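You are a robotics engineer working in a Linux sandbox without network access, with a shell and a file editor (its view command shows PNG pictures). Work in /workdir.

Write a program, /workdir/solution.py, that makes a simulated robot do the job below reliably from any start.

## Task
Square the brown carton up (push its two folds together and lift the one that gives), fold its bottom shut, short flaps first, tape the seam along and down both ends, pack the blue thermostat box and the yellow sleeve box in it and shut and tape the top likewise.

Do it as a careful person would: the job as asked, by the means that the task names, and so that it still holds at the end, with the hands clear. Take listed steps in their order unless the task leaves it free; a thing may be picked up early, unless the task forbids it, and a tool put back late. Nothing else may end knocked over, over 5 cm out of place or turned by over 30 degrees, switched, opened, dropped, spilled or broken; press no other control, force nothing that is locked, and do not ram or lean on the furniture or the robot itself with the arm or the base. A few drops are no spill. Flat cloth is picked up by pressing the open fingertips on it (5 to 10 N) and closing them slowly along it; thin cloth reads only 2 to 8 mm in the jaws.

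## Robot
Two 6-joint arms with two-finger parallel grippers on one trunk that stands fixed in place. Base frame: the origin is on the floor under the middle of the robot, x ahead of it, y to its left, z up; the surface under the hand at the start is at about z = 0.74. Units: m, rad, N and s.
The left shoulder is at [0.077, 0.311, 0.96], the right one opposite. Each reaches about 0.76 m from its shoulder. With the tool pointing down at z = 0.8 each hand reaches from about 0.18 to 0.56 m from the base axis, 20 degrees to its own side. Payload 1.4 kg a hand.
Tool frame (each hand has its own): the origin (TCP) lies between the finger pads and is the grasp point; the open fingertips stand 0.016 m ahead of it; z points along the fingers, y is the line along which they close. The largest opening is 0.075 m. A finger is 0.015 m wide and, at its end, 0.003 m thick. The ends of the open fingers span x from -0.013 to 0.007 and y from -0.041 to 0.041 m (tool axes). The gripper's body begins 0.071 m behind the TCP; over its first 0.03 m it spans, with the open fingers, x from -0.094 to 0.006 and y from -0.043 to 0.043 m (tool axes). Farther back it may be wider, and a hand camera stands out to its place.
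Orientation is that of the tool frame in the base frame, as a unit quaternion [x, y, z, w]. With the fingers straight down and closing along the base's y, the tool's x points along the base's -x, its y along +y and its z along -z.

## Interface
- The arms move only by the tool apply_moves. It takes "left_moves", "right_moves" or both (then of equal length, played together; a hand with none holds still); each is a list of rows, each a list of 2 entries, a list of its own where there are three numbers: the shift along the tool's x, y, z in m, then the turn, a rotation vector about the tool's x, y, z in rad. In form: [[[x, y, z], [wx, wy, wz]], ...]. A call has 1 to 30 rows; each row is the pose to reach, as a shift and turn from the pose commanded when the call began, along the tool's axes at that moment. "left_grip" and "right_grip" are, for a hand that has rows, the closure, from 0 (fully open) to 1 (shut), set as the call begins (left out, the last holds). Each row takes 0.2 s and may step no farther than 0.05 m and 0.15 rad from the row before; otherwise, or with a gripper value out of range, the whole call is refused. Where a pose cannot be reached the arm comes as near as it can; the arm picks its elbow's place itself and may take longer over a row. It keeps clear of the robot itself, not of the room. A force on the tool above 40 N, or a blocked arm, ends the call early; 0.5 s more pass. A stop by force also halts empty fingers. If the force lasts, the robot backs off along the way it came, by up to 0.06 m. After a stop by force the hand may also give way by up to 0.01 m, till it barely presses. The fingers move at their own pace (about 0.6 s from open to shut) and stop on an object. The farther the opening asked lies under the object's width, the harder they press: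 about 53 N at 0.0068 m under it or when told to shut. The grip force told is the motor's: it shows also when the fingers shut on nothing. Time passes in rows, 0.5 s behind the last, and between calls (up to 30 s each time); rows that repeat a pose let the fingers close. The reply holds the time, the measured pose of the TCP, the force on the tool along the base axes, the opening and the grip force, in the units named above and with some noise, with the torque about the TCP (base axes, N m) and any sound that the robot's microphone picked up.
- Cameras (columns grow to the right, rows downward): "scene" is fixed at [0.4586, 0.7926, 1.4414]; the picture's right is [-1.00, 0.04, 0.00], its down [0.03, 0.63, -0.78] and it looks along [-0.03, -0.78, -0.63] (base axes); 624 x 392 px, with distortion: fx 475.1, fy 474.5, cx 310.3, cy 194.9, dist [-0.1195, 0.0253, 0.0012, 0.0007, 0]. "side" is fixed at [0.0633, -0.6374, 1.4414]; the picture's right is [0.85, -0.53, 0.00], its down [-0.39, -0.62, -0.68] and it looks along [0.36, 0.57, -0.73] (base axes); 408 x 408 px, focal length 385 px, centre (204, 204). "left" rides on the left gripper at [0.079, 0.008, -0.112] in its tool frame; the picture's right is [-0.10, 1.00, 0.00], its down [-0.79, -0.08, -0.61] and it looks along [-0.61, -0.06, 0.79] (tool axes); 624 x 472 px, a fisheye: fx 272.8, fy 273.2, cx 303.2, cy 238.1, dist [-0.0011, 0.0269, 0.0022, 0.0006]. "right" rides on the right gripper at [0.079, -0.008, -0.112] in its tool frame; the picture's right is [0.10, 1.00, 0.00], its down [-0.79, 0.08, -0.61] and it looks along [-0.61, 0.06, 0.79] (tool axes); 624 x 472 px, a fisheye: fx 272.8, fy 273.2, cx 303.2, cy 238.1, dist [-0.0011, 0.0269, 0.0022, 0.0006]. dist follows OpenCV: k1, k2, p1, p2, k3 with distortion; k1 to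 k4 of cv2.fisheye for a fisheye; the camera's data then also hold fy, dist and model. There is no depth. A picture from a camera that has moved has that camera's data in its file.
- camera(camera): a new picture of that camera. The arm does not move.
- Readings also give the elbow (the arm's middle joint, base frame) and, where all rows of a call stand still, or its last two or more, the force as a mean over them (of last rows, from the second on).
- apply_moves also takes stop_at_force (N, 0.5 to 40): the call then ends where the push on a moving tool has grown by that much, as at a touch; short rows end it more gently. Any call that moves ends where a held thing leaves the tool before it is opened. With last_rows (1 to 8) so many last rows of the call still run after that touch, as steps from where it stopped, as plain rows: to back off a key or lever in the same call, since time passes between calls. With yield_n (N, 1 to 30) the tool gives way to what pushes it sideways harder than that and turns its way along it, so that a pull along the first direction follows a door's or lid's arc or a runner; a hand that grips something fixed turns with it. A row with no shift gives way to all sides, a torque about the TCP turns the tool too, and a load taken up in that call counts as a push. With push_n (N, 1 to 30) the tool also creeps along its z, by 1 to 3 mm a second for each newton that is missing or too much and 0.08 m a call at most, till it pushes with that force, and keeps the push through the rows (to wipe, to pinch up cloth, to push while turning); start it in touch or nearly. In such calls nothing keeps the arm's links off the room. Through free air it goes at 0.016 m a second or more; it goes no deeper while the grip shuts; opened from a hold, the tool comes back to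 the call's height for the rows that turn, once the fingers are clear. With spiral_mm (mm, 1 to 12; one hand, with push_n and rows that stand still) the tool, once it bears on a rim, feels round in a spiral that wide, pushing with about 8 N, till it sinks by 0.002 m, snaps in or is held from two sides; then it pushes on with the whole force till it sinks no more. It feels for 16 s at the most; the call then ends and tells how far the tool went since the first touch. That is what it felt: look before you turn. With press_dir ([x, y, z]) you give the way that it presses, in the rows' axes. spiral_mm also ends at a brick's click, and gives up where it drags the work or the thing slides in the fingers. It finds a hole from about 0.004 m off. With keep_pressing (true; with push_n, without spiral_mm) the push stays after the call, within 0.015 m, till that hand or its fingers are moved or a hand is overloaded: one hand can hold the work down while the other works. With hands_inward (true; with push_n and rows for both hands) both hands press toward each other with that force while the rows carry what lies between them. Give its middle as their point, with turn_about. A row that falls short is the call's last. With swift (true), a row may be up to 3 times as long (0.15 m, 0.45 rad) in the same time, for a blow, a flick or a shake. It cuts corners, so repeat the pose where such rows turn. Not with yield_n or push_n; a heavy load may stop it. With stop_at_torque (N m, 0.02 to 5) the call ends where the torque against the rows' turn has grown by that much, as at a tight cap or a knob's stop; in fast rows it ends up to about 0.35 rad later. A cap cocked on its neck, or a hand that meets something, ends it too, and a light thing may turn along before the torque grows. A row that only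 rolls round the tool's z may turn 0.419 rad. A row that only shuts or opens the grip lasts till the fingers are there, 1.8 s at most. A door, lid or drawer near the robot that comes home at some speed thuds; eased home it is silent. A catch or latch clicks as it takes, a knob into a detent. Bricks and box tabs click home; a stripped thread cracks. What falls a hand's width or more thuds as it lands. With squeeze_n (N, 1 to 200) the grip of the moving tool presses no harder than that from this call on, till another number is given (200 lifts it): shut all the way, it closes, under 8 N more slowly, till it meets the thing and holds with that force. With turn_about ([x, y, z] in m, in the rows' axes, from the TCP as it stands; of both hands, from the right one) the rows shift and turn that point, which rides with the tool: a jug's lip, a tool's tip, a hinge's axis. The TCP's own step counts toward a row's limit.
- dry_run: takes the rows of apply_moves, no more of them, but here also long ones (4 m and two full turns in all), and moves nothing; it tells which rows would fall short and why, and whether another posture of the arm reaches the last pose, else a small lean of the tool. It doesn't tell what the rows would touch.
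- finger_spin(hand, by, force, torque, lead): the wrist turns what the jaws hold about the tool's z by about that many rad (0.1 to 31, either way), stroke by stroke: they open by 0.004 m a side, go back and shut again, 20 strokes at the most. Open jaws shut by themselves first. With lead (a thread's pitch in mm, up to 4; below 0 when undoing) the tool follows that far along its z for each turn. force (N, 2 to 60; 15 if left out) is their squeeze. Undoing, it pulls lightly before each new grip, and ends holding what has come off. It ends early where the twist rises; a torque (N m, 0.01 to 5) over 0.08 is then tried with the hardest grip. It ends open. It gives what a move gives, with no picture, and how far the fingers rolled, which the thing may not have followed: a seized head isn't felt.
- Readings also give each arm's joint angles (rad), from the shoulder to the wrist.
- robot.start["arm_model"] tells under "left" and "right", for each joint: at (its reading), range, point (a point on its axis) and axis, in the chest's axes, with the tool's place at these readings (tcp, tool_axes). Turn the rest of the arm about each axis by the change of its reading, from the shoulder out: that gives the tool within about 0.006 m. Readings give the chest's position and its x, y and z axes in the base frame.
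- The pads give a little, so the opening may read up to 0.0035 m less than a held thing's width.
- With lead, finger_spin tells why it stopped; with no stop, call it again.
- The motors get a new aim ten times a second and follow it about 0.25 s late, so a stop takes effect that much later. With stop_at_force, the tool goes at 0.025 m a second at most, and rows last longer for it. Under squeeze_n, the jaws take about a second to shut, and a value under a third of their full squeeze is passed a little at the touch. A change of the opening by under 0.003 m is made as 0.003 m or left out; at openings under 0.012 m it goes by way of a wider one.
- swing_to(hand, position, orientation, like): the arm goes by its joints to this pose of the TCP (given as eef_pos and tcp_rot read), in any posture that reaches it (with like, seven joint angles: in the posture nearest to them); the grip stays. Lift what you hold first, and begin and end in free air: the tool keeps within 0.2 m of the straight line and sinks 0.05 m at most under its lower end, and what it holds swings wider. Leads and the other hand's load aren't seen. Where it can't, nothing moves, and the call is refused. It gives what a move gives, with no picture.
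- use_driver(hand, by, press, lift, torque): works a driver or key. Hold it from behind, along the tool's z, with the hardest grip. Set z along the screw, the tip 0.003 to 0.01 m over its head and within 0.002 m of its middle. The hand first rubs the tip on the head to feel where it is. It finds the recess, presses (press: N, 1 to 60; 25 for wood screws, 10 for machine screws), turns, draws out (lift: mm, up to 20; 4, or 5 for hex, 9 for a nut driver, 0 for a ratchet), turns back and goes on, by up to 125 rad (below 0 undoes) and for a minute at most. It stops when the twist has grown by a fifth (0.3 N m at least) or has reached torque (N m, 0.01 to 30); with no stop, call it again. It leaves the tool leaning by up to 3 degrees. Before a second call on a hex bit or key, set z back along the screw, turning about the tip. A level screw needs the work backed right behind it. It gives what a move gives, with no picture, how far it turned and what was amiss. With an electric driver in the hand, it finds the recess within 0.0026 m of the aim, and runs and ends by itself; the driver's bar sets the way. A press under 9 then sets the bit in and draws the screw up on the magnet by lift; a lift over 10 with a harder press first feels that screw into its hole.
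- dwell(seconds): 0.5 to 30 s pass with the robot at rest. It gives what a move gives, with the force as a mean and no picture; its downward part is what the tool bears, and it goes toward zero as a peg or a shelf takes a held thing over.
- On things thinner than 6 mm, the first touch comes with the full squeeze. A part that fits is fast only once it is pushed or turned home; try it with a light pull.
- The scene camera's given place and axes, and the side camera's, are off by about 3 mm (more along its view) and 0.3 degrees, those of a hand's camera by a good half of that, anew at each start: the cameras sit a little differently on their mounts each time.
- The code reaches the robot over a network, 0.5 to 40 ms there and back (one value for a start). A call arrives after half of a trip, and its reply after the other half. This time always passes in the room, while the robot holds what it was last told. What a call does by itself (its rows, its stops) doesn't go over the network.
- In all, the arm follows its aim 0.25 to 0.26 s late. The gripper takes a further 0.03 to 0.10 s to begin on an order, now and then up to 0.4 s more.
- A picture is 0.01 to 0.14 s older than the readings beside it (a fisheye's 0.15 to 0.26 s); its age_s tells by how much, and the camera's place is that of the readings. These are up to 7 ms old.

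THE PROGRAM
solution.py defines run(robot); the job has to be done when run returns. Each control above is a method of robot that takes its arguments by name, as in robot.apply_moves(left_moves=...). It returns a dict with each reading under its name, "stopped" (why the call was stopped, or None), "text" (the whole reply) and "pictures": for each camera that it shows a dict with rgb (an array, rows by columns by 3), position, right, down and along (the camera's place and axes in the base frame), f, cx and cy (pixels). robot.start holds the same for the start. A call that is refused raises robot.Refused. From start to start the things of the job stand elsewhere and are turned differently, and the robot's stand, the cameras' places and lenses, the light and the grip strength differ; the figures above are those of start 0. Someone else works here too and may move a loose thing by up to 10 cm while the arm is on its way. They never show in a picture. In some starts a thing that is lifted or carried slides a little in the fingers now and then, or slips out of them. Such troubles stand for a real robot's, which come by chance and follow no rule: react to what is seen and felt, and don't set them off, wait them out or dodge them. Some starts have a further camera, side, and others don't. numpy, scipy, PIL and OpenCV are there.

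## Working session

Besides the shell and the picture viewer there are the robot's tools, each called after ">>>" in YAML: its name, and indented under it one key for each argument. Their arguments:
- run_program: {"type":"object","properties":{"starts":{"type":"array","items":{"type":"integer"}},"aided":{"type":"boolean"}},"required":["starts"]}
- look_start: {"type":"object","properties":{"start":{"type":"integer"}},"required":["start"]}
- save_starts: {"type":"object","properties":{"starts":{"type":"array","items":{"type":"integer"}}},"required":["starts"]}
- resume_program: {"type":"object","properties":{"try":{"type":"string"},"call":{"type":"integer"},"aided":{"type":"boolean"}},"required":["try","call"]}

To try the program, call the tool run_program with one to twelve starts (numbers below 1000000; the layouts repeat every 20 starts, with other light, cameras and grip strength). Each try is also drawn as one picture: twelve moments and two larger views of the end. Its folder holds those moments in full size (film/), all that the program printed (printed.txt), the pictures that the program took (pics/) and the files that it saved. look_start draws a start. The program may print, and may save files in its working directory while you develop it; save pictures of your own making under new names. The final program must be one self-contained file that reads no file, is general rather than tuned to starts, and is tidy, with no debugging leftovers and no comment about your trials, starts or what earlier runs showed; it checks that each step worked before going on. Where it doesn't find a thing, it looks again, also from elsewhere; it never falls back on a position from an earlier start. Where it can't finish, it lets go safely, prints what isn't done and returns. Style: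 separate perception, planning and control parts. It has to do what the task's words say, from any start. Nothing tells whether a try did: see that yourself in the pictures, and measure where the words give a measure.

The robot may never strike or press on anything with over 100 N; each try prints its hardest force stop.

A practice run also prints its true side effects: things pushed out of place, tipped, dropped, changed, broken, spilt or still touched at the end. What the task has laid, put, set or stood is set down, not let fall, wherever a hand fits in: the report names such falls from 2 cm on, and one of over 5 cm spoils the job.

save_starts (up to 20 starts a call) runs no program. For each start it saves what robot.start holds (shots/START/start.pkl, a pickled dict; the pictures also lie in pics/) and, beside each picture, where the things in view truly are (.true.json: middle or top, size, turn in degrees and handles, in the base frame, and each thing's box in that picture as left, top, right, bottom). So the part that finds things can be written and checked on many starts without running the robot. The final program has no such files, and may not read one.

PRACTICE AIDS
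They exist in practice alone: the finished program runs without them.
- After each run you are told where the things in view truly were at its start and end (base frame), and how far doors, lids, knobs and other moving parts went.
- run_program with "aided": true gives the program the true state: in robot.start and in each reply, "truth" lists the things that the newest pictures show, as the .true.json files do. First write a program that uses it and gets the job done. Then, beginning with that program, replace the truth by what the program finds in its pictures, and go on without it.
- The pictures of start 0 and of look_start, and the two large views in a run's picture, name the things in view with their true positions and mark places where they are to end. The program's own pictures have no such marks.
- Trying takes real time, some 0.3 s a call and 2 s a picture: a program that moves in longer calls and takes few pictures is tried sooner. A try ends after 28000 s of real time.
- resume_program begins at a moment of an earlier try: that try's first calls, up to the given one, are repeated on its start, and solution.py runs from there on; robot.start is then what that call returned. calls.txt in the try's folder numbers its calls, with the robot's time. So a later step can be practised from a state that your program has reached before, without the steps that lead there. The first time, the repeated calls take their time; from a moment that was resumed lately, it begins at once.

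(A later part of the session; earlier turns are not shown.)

View /workdir/v/a.png

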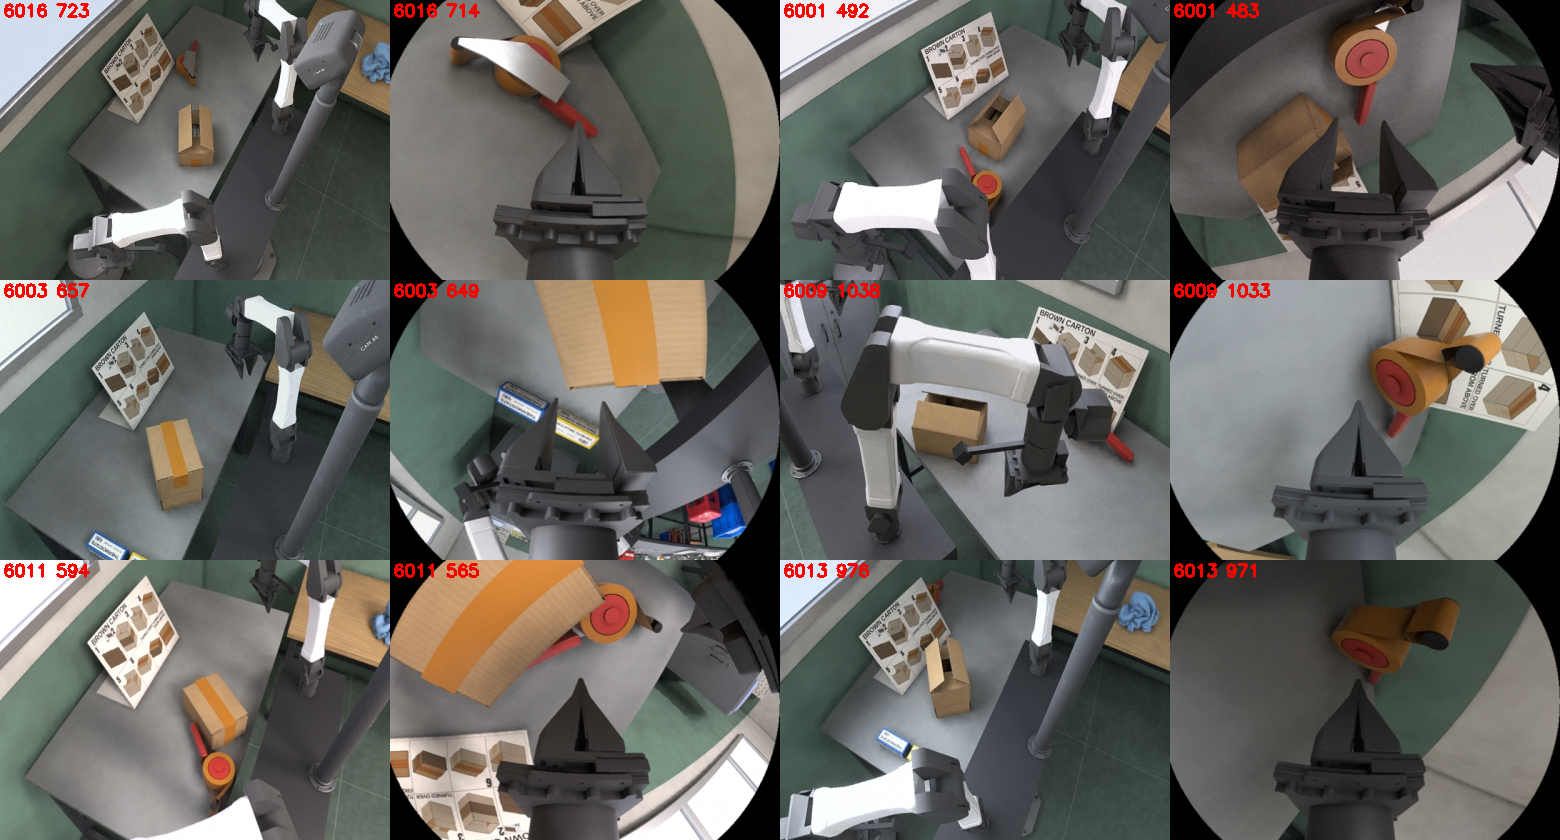

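```bash
cd /workdir && f(){ echo "== $1"; awk -v k=$2 '/INJECT/{n++} n>=k && (/tape g q/||/choose/||/!!/||/carton q/){print}' runs/129_start$1/log.txt | sed -E 's/ +/ /g; s/ handle.*//; s/fit[0-9]+ //; s/\|.*//' | cut -c1-150 | head -$3; }; f 6016 2 24; f 6013 1 14; f 6009 2 10; f 6011 2 14;  f 6001 2 5
```

```text
== 6016
!! INJECT gun right [ 0.479 -0.233 1.073]
!! retry injected slip
choose draw back 0.045
choose draw back 0.029
choose draw back 0.014
# [552] carton q=0.92 sc46/46 le0/0 ri21/27 x=0.390 y=-0.100 yaw=32 near=50 left=48 far=51 right=48 sd4.0 f[ 2 -1 0] n[2 0 0] r[2 0 0] 
# [556] tape g q=0.14 ri0/0 sc0/6 si3/16 x=0.695 y=-0.324 yaw=69 sd14.0 err [101. 203. 2.] yaw -89.3 tilt 176
# [563] tape g q=0.68 ri0/0 le9/15 ri0/0 sc8/8 si11/18 x=0.599 y=-0.522 yaw=-205 sd7.0 err [5. 5. 2.] yaw -2.6 tilt 176
# [570] tape g q=0.27 ri0/0 le6/13 ri0/0 le6/15 ri0/0 sc2/5 si0/18 x=0.630 y=-0.502 yaw=140 sd10.2 err [36. 25. 2.] yaw -18.1 tilt 176
!! overlook [(0.72, -0.54, -187, array([0.29, 0. , 0. , 0. , 0.3 , 0. ])), (0.69, -0.57, -193, array([ 0.27, -0.04, 0. , 0. , 0.27, 0. ])), (0.69, -0.
# [585] tape g q=0.54 ri24/44 sc10/14 si3/11 x=0.624 y=-0.534 yaw=-205 sd5.0 err [30. -7. 2.] yaw -3.2 tilt 176
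# [589] tape g q=0.45 ri19/42 ri20/49 sc10/14 si3/11 x=0.628 y=-0.538 yaw=-204 sd4.2 err [ 34. -11. 2.] yaw -2.1 tilt 176
# [593] tape g q=0.42 ri19/42 ri19/49 ri19/49 sc10/14 si3/11 x=0.629 y=-0.539 yaw=-204 sd3.2 err [ 35. -12. 2.] yaw -2.0 tilt 176
!! retry the tape gun is not to be seen
# [599] tape g q=0.10 ri0/2 sc0/4 si2/14 x=0.688 y=-0.327 yaw=71 sd19.4 err [ 94. 200. 2.] yaw -87.1 tilt 176
# [605] tape g q=0.75 ri0/0 le10/15 ri0/0 sc8/8 si12/17 x=0.601 y=-0.523 yaw=-205 sd6.4 err [7. 4. 2.] yaw -3.4 tilt 176
# [612] tape g q=0.22 ri0/0 le2/11 ri0/0 le3/6 ri0/2 sc3/7 si0/11 x=0.723 y=-0.437 yaw=59 sd13.5 err [129. 90. 2.] yaw 80.9 tilt 176
!! overlook [(0.72, -0.54, -186, array([0.29, 0. , 0. , 0. , 0.3 , 0. ])), (0.69, -0.57, -193, array([ 0.27, -0.04, 0. , 0. , 0.27, 0. ])), (0.6, -0.5
# [627] tape g q=0.68 ri35/52 sc10/14 si13/19 x=0.597 y=-0.520 yaw=-205 sd4.4 err [3. 7. 2.] yaw -2.8 tilt 176
# [629] tape g q=0.70 sc10/14 ri36/52 x=0.596 y=-0.520 yaw=-205 sd4.5 err [2. 7. 2.] yaw -2.8 tilt 176
choose reach the tape gun 0.029
# [633] tape g q=0.55 sc3/4 ri32/60 x=0.593 y=-0.525 yaw=-220 sd2.7 err [-9. 7. 0.] yaw -2.3 tilt 180
# [637] tape g q=0.53 ri48/91 sc5/7 si0/2 x=0.601 y=-0.527 yaw=-220 sd2.9 err [-3. 7. 2.] yaw -1.8 tilt 176
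# [641] tape g q=0.65 ri54/91 ri43/59 sc5/8 si0/0 x=0.602 y=-0.528 yaw=-221 sd2.5 err [-2. 6. 2.] yaw -2.7 tilt 176
== 6013
!! INJECT gun right [ 0.515 -0.284 1.118]
!! retry injected slip
choose draw back 0.033
choose draw back 0.019
choose draw back 0.007
# [250] carton q=0.92 sc51/53 le0/0 ri19/23 x=0.395 y=-0.099 yaw=39 near=51 left=48 far=51 right=48 sway=0 wall=89 sd3.9 n[-5 2 0] r[-4 1 -1] 
# [254] tape g q=0.24 ri0/28 sc0/0 si12/21 x=0.596 y=-0.481 yaw=120 sd18.3 err [-32. 97. -20.] yaw 8.8 tilt 90
# [260] tape g q=0.72 ri0/0 le0/0 ri21/25 sc0/0 si5/11 x=0.622 y=-0.573 yaw=112 sd5.8 err [ -6. 5. -20.] yaw 0.6 tilt 90
# [262] tape g q=0.81 sc0/0 ri21/26 x=0.620 y=-0.570 yaw=112 sd6.4 err [ -8. 8. -20.] yaw 0.8 tilt 90
# [266] tape g q=0.89 ri55/58 sc2/4 si2/4 x=0.624 y=-0.575 yaw=111 sd3.4 err [ -4. 3. -20.] yaw -0.1 tilt 90
choose reach the tape gun 0.046
# [270] tape g q=0.42 sc0/0 ri8/19 x=0.632 y=-0.609 yaw=106 sd4.9 err [ 4. -31. -20.] yaw -4.6 tilt 90
# [274] tape g q=0.86 ri55/62 sc3/4 si3/5 x=0.624 y=-0.579 yaw=111 sd2.7 err [ -4. -1. -20.] yaw -0.0 tilt 90
choose reach the tape gun 0.046
== 6009
!! INJECT gun right [ 0.488 -0.222 1.05 ]
!! retry injected slip
choose draw back 0.046
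choose draw back 0.03
# [533] carton q=0.85 sc56/64 le0/0 ri21/27 x=0.389 y=-0.104 yaw=37 sd3.7 f[ 0 -1 0] n[ 0 -1 0] r[ 1 -1 0] 
# [537] tape g q=0.06 ri1/42 sc5/30 si0/24 x=0.703 y=-0.259 yaw=82 sd13.9 err [ 12. 156. -20.] yaw -42.1 tilt 90
# [544] tape g q=0.79 ri7/8 le6/12 ri24/27 sc26/28 si2/7 x=0.687 y=-0.416 yaw=125 sd2.8 err [ -4. -1. -20.] yaw 0.7 tilt 90
# [551] carton q=0.87 le58/70 ri84/98 sc34/39 si48/51 x=0.389 y=-0.106 yaw=36 near=51 left=66 far=47 right=57 sd1.8 f[ 1 -3 0] n[ 0 -2 0] l[ 1 -2 0] r
# [557] carton q=0.90 le62/76 ri82/98 sc35/39 si53/56 le77/82 ri106/106 sc60/70 si11/11 x=0.389 y=-0.105 yaw=36 near=52 left=70 far=49 right=68 sd1.3 
# [559] tape g q=0.93 sc28/30 ri0/0 x=0.691 y=-0.417 yaw=124 sd8.6 err [ 0. -2. -20.] yaw -0.3 tilt 90
== 6011
!! INJECT gun right [ 0.429 -0.112 1.075]
!! retry injected slip
# [459] tape g q=0.94 ri51/53 sc10/13 si12/12 x=0.607 y=-0.102 yaw=89 sd3.7 err [0. 4. 0.] yaw -0.8 tilt 0
# [467] carton q=0.89 le52/62 ri73/81 sc45/49 si17/18 x=0.399 y=-0.097 yaw=31 sd1.9 f[-1 3 0] n[-1 3 0] l[-2 3 0] r[0 3 0] 
choose reach the tape gun 0.032
# [470] tape g q=0.95 sc1/1 le88/93 x=0.605 y=-0.103 yaw=89 sd2.4 err [-2. 3. 0.] yaw -0.7 tilt 0
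choose reach the tape gun 0.031
# [473] tape g q=0.91 sc3/3 le49/54 x=0.556 y=-0.073 yaw=98 sd2.5 err [-4. 1. 0.] yaw -0.6 tilt 0
choose reach the tape gun 0.005
# [476] tape g q=0.94 sc2/2 le77/82 x=0.557 y=-0.071 yaw=98 sd2.4 err [-3. 3. 0.] yaw -0.6 tilt 0
choose reach the tape gun 0.006
# [479] tape g q=1.00 sc1/1 le7/7 x=0.497 y=-0.039 yaw=101 sd3.7 err [-0. 2. 0.] yaw 0.2 tilt 0
# [483] tape g q=0.92 le38/41 sc7/8 si1/1 x=0.497 y=-0.037 yaw=101 sd3.0 err [0. 4. 0.] yaw 0.3 tilt 0
choose reach the tape gun -0.006
== 6001
!! INJECT gun right [ 0.503 -0.045 0.906]
!! retry injected slip
# [413] tape g q=0.94 ri42/45 sc9/10 si8/8 x=0.474 y=0.073 yaw=156 sd4.2 err [-3. 2. 0.] yaw -0.9 tilt 0
# [415] tape g q=0.93 sc9/10 ri42/45 x=0.474 y=0.074 yaw=156 sd4.4 err [-3. 3. 0.] yaw -1.0 tilt 0
choose reach the tape gun 0.038
```

```bash
cd /workdir && awk '/\[629\]/{on=1} on' runs/129_start6016/log.txt | sed -E 's/ +/ /g; s/ handle.*//; s/fit[0-9]+ //; s/\|.*//' | cut -c1-130 | head -34; awk '/\[247\]/{on=1} on' runs/129_start6009/log.txt | grep "tape g\|choose" | sed -E 's/ +/ /g; s/ handle.*//; s/fit[0-9]+ //; s/\|.*//' | cut -c1-130 | head -14; cat dev/pv | head -30
```

```text
# [629] tape g q=0.70 sc10/14 ri36/52 x=0.596 y=-0.520 yaw=-205 sd4.5 err [2. 7. 2.] yaw -2.8 tilt 176
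choose reach the tape gun 0.029
 [630] t=1117 r [ 0.566 -0.492 0.806] e[ 9. -0. 13.] 3.3d F[1. 0. 6.] w0.000
 [631] t=1118 r [ 0.566 -0.492 0.806] e[ 9. -0. 13.] 3.3d F[2. 0. 4.] w0.000
# [633] tape g q=0.55 sc3/4 ri32/60 x=0.593 y=-0.525 yaw=-220 sd2.7 err [-9. 7. 0.] yaw -2.3 tilt 180
 [634] t=1122 r [ 0.594 -0.623 0.837] e[-1. 0. 1.] 0.4d F[-3. 4. 0.] w0.000
# [637] tape g q=0.53 ri48/91 sc5/7 si0/2 x=0.601 y=-0.527 yaw=-220 sd2.9 err [-3. 7. 2.] yaw -1.8 tilt 176
 [638] t=1125 r [ 0.493 -0.542 0.886] e[-1. -0. -4.] 0.5d F[ 1. 1. -1.] w0.000
# [641] tape g q=0.65 ri54/91 ri43/59 sc5/8 si0/0 x=0.602 y=-0.528 yaw=-221 sd2.5 err [-2. 6. 2.] yaw -2.7 tilt 176
choose reach the tape gun 0.029
 [642] t=1129 r [ 0.58 -0.49 0.807] e[ 9. 3. 13.] 3.5d F[ 2. -2. 6.] w0.000
# [644] tape g q=0.25 sc2/6 ri6/26 x=0.698 y=-0.618 yaw=-232 sd7.5 err [ 63. -74. 0.] yaw -4.2 tilt 180
 [645] t=1132 r [ 0.594 -0.622 0.837] e[-1. 1. 1.] 0.5d F[-6. 6. 1.] w0.000
# [648] tape g q=0.53 ri44/84 sc4/6 si0/0 x=0.627 y=-0.529 yaw=-231 sd5.9 err [-11. 18. 2.] yaw -2.5 tilt 176
 [649] t=1134 r [ 0.535 -0.652 0.882] e[-1. 3. -4.] 0.5d F[ 5. -8. -3.] w0.000
# [652] tape g q=0.73 ri58/83 ri52/68 sc4/6 si0/0 x=0.636 y=-0.541 yaw=-231 sd2.4 err [-2. 6. 2.] yaw -2.3 tilt 176
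choose reach the tape gun 0.03
 [653] t=1138 r [ 0.618 -0.508 0.806] e[ 7. -6. 12.] 3.2d F[-2. -1. 3.] w0.000
# [655] tape g q=0.64 sc2/2 ri40/64 x=0.649 y=-0.514 yaw=-232 sd2.5 err [-3. 9. 0.] yaw -0.6 tilt 179
choose reach the tape gun 0.017
 [656] t=1140 r [ 0.631 -0.48 0.805] e[ 8. -4. 12.] 2.8d F[-4. 0. 4.] w0.000
# [658] tape g q=0.59 sc2/2 ri11/20 x=0.676 y=-0.510 yaw=-235 sd8.0 err [ 11. -12. 0.] yaw -0.8 tilt 180
 [659] t=1147 r [ 0.566 -0.597 0.924] e[-1. 1. 2.] 0.3d F[-3. 4. 0.] w0.000
 [660] t=1149 r [ 0.57 -0.603 0.943] e[-0. 1. 1.] 0.6d F[ 1. -2. -0.] w0.000
# [663] tape g q=0.69 ri44/60 sc2/4 si3/7 x=0.665 y=-0.498 yaw=-230 sd4.4 err [-0. 0. 0.] yaw 4.5 tilt 180
choose reach the tape gun -0.002
!! retry the tape gun does not stay in its place
 [664] t=1150 l [0.345 0.095 0.963] e[ 3. -3. -2.] 0.6d F[-2. 4. -1.] w0.000
 [665] t=1151 r [ 0.57 -0.603 0.943] e[0. 0. 0.] 0.1d F[ 1. -1. -0.] w0.000
# [667] tape g q=0.68 sc2/6 ri44/62 x=0.664 y=-0.498 yaw=-229 sd4.9 err [-1. -0. 0.] yaw 4.6 tilt 180
choose reach the tape gun -0.002
 [668] t=1158 r [ 0.622 -0.47 0.814] e[-1. 2. 2.] 0.7d F[-0. -1. 2.] w0.000
 [669] t=1160 r [ 0.643 -0.461 0.805] e[ 5. 0. 11.] 2.2d F[-3. -0. 7.] w0.000
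# [671] tape g q=0.00 sc0/2 ri0/18 x=0.664 y=-0.498 yaw=-229 sd20.0 err [-7. 1. 0.] yaw 19.6 tilt 179
# [247] tape g q=0.93 sc33/35 ri38/41 x=0.655 y=-0.484 yaw=104 sd3.0 err [-1. -2. 0.] yaw -1.3 tilt 0
choose reach the tape gun 0.056
# [250] tape g q=0.91 sc32/34 ri30/34 x=0.654 y=-0.484 yaw=104 sd2.4 err [-2. -2. 0.] yaw -0.9 tilt 0
choose reach the tape gun 0.056
# [253] tape g q=0.95 sc32/34 ri38/40 x=0.599 y=-0.455 yaw=103 sd2.4 err [-2. -2. 0.] yaw -0.8 tilt 0
choose reach the tape gun 0.025
# [256] tape g q=0.95 sc32/34 ri110/116 x=0.601 y=-0.454 yaw=103 sd2.2 err [ 0. -1. 0.] yaw -1.0 tilt 0
choose reach the tape gun 0.022
# [259] tape g q=0.87 sc21/22 ri121/142 x=0.566 y=-0.426 yaw=75 sd2.3 err [ 1. -1. 0.] yaw 0.0 tilt 0
choose reach the tape gun 0.033
# [262] tape g q=0.96 sc20/21 ri93/97 x=0.566 y=-0.427 yaw=74 sd2.2 err [ 1. -2. 0.] yaw -0.6 tilt 0
choose reach the tape gun 0.034
# [265] tape g q=0.97 sc19/19 ri100/104 x=0.540 y=-0.407 yaw=45 sd2.2 err [ 1. -0. 0.] yaw 0.6 tilt 0
choose move the tape gun 0.015
#!/bin/bash
# pv RUN call... -> v/a.png
R=$1; shift
/workdir/dev/sp <<EE
C=[int(c) for c in "$*".split()]
ims=[cv2.resize(cv2.imread(pic('$R',c)),(624,440)) for c in C]
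for i,c in zip(ims,C): cv2.putText(i,str(c),(5,20),0,.7,(0,0,255),2)
while len(ims)%2 and len(ims)>1: ims.append(ims[0]*0)
cv2.imwrite('/workdir/v/a.png',np.vstack([np.hstack(ims[i:i+2]) for i in range(0,len(ims),2)]))
EE
```

```bash
cd /workdir && cat dev/sp; cat dev/sol.py; grep -n "tape g q" runs/129_start6016/log.txt runs/129_start6005/log.txt | grep "tilt 17[56]" | sed -E 's/runs.129_start//; s/log.txt:[0-9]+:# //; s/ +/ /g; s/ x=.* err/ err/; s/ tilt.*//' | awk '{print}' | cut -c1-130 | head -40
```

```text
#!/bin/bash
rm -f /workdir/v/a.png; ( echo "exec(open('/workdir/dev/sol.py').read())"; cat ) > /tmp/s2.py; OMP_NUM_THREADS=1 python3 /tmp/s2.py "$@"
# loads the built solution for offline use:  exec(open('/workdir/dev/sol.py').read())
import os,pickle,glob,json,time
os.makedirs('/tmp/w',exist_ok=True); os.chdir('/tmp/w')
exec(compile(open('/workdir/solution.py').read(),'/workdir/solution.py','exec'))
_s=open('/workdir/dev/lib.py').read(); exec(_s[_s.index('def rq('):])
def log(*a): print(*a)
def load(f): return _U(open(f,'rb')).load()
def load_fit(run,n):
    d=load(f'/workdir/runs/{run}/fit{n}.pkl'); P=[]
    for m in d['pics']:
        k=m['data'].get('call',0); C=[int(l.split()[0]) for l in open(f'/workdir/runs/{run}/calls.txt') if l.strip().endswith('camera')]; F=sorted(glob.glob(f'/workdir/runs/{run}/pics/*.png'),key=lambda x:int(x.split('/')[-1].split('_')[0]))
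        f=F[len(F)-(len(C)-C.index(k))]; assert f.endswith(m['name']+'.png'),(f,k)
        p=Picture(m['name'],dict(m['data'],rgb=cv2.imread(f)[:,:,::-1]),m['camera'],m['doubt'],m['spheres']); p.screens=m['screens']; p.usable=np.unpackbits(m['usable'])[:p.usable.size].reshape(p.usable.shape).astype(np.float32); P.append(p)
    d['P']=P; return d
def show_fits(items,cols=3,scale=.8,only=None):
    ims=[]
    for run,n in items:
        d=load_fit(run,n)
        ims+=[label(draw(p,d['thing'].blocks(),c,scale,mask=False),f"{run[:3]}/{run.split('start')[1]} fit{n} {p.name}") for p,c in zip(d['P'],d['cameras']) if not only or p.name in only]
    sheet(ims,cols)

def why(rooms, ways):
    B=[]
    for h,way in ways.items():
        r=rooms[h]; q=np.array([r.arm.joints(p) for p in way]); M=np.minimum(q-JOINT_LOW,JOINT_HIGH-q); i,j=np.unravel_index(M.argmin(),M.shape)
        C,R=r.arm.spheres(q,r.tool_spheres); B.append((C,R)); o=f'{h}: margin {M.min():.2f} (pose {i} joint {j})'
        G={'shelf':SHELF.distance(C)-R,'table':C[...,2]-TABLE+.025-R}
        Ci,Ri=r.true_and_reckoned(q)[1]; G['mastI']=MAST_ZONE.distance(Ci)-Ri; G['shelfI']=SHELF.distance(Ci)-Ri
        if r.blocks: G['blocks']=np.min([b.distance(C) for b in r.blocks],axis=0)-R
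        for n,g in G.items(): i,j=np.unravel_index(g.argmin(),g.shape); o+=f' {n} {g.min():.3f} (p{i} s{j})'
        print(o)
    if len(B)==2:
        (a,ra),(b,rb)=B; d=np.linalg.norm(a[:,:,None]-b[:,None],axis=-1)-ra[:,None]-rb; print('arms %.3f'%d.min(),np.unravel_index(d.argmin(),d.shape))

def tape_why(cell,carton):
    held = Gun(origin=Pose()).at(WORKING_GRASP.inv())
    rooms = {"left": cell.room("left", ["carton"], 0.0, alone=True), "right": cell.room("right", ["carton"], 0.022, held, alone=True)}
    first = roller_way(carton, held, [WAITING, ONTO_FIRST_END[0], FIRST_HALF[-2]])
    last = roller_way(carton, held, [*SECOND_HALF[:2], SECOND_HALF[4], SECOND_HALF[-1], *CUTTING, *LEAVING])
    left = [holding(carton, 0.075)] + [holding(carton, 0)] * 2 + [keeping(carton, 0)] * len(last)
    why(rooms, {"left": left, "right": first + last})
    q={h:np.array([rooms[h].arm.joints(p) for p in w]) for h,w in {"left": left, "right": first + last}.items()}
    print('  between',rooms['left'].gap_to(q['left'],rooms['right'],q['right']))
def pic(run,k):
    C=[int(l.split()[0]) for l in open(f'/workdir/runs/{run}/calls.txt') if l.strip().endswith('camera')]; F=sorted(glob.glob(f'/workdir/runs/{run}/pics/*.png'),key=lambda x:int(x.split('/')[-1].split('_')[0]))
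    return F[len(F)-(len(C)-C.index(k))]
6016/[240] fit39 tape g q=0.14 ri0/4 sc0/0 si1/3 err [ 88. 198. 2.] yaw -83.7
6016/[246] fit40 tape g q=0.43 ri0/0 le2/9 ri0/0 sc4/5 si0/0 err [182. 37. 2.] yaw 89.1
6016/[252] fit41 tape g q=0.30 ri0/0 le1/5 ri0/0 le0/0 ri3/10 sc2/2 si0/3 err [98. 10. 2.] yaw -45.6
6016/[267] fit42 tape g q=0.73 ri44/62 sc10/14 si12/15 err [3. 2. 2.] yaw -0.7
6016/[269] fit43 tape g q=0.68 sc9/14 ri46/67 err [-1. 2. 2.] yaw -0.9
6016/[300] fit51 tape g q=0.62 sc6/8 ri81/133 err [-3. -3. 2.] yaw 0.4
6016/[303] fit52 tape g q=0.78 sc16/19 ri112/146 err [-2. -1. 2.] yaw 0.8
6016/[306] fit53 tape g q=0.76 sc16/19 ri89/120 err [-1. -0. 2.] yaw 0.3
6016/[309] fit54 tape g q=0.83 sc23/24 ri71/89 err [ 1. -2. 2.] yaw 0.1
6016/[312] fit55 tape g q=0.89 sc21/24 ri67/75 err [3. 2. 2.] yaw -1.2
6016/[317] fit56 tape g q=0.89 ri33/37 err [ 5. -2. 4.] yaw 0.0
6016/[323] fit57 tape g q=0.93 sc21/22 ri63/68 err [ 2. -4. 2.] yaw -1.4
6016/[326] fit58 tape g q=0.86 sc22/24 ri39/47 err [ 7. -2. 2.] yaw -0.8
6016/[556] fit94 tape g q=0.14 ri0/0 sc0/6 si3/16 err [101. 203. 2.] yaw -89.3
6016/[563] fit95 tape g q=0.68 ri0/0 le9/15 ri0/0 sc8/8 si11/18 err [5. 5. 2.] yaw -2.6
6016/[570] fit96 tape g q=0.27 ri0/0 le6/13 ri0/0 le6/15 ri0/0 sc2/5 si0/18 err [36. 25. 2.] yaw -18.1
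6016/[585] fit97 tape g q=0.54 ri24/44 sc10/14 si3/11 err [30. -7. 2.] yaw -3.2
6016/[589] fit98 tape g q=0.45 ri19/42 ri20/49 sc10/14 si3/11 err [ 34. -11. 2.] yaw -2.1
6016/[593] fit99 tape g q=0.42 ri19/42 ri19/49 ri19/49 sc10/14 si3/11 err [ 35. -12. 2.] yaw -2.0
6016/[599] fit100 tape g q=0.10 ri0/2 sc0/4 si2/14 err [ 94. 200. 2.] yaw -87.1
6016/[605] fit101 tape g q=0.75 ri0/0 le10/15 ri0/0 sc8/8 si12/17 err [7. 4. 2.] yaw -3.4
6016/[612] fit102 tape g q=0.22 ri0/0 le2/11 ri0/0 le3/6 ri0/2 sc3/7 si0/11 err [129. 90. 2.] yaw 80.9
6016/[627] fit103 tape g q=0.68 ri35/52 sc10/14 si13/19 err [3. 7. 2.] yaw -2.8
6016/[629] fit104 tape g q=0.70 sc10/14 ri36/52 err [2. 7. 2.] yaw -2.8
6016/[637] fit106 tape g q=0.53 ri48/91 sc5/7 si0/2 err [-3. 7. 2.] yaw -1.8
6016/[641] fit107 tape g q=0.65 ri54/91 ri43/59 sc5/8 si0/0 err [-2. 6. 2.] yaw -2.7
6016/[648] fit109 tape g q=0.53 ri44/84 sc4/6 si0/0 err [-11. 18. 2.] yaw -2.5
6016/[652] fit110 tape g q=0.73 ri58/83 ri52/68 sc4/6 si0/0 err [-2. 6. 2.] yaw -2.3
6016/[675] fit116 tape g q=0.67 ri18/27 sc2/4 si2/2 err [-2. 2. 2.] yaw 1.1
6016/[679] fit117 tape g q=0.77 sc2/4 ri21/26 err [0. 4. 2.] yaw -1.6
6016/[683] fit118 tape g q=0.69 sc2/4 ri18/25 err [2. 4. 2.] yaw -3.1
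6016/[687] fit119 tape g q=0.70 sc2/4 ri17/23 err [2. 4. 2.] yaw -2.9
6016/[691] fit120 tape g q=0.66 sc2/4 ri17/25 err [1. 5. 2.] yaw -3.1
6005/[248] fit38 tape g q=0.75 ri34/47 sc4/4 si1/1 err [-44. 171. 2.] yaw 1.1
6005/[370] fit58 tape g q=1.00 sc1/1 ri0/0 err [-41. 172. 2.] yaw 1.4
6005/[374] fit59 tape g q=0.59 ri27/54 sc6/6 si6/6 err [-42. 162. 2.] yaw 1.3
6005/[377] fit60 tape g q=0.60 sc6/6 ri44/77 err [-40. 171. 2.] yaw 0.4
6005/[388] fit62 tape g q=0.69 sc16/16 ri46/74 err [175. 71. 2.] yaw -0.5
6005/[399] fit65 tape g q=0.63 sc14/14 ri45/80 err [165. 70. 2.] yaw 0.3
6005/[414] fit67 tape g q=0.64 sc16/16 ri9/23 err [165. 55. 2.] yaw 7.6
```

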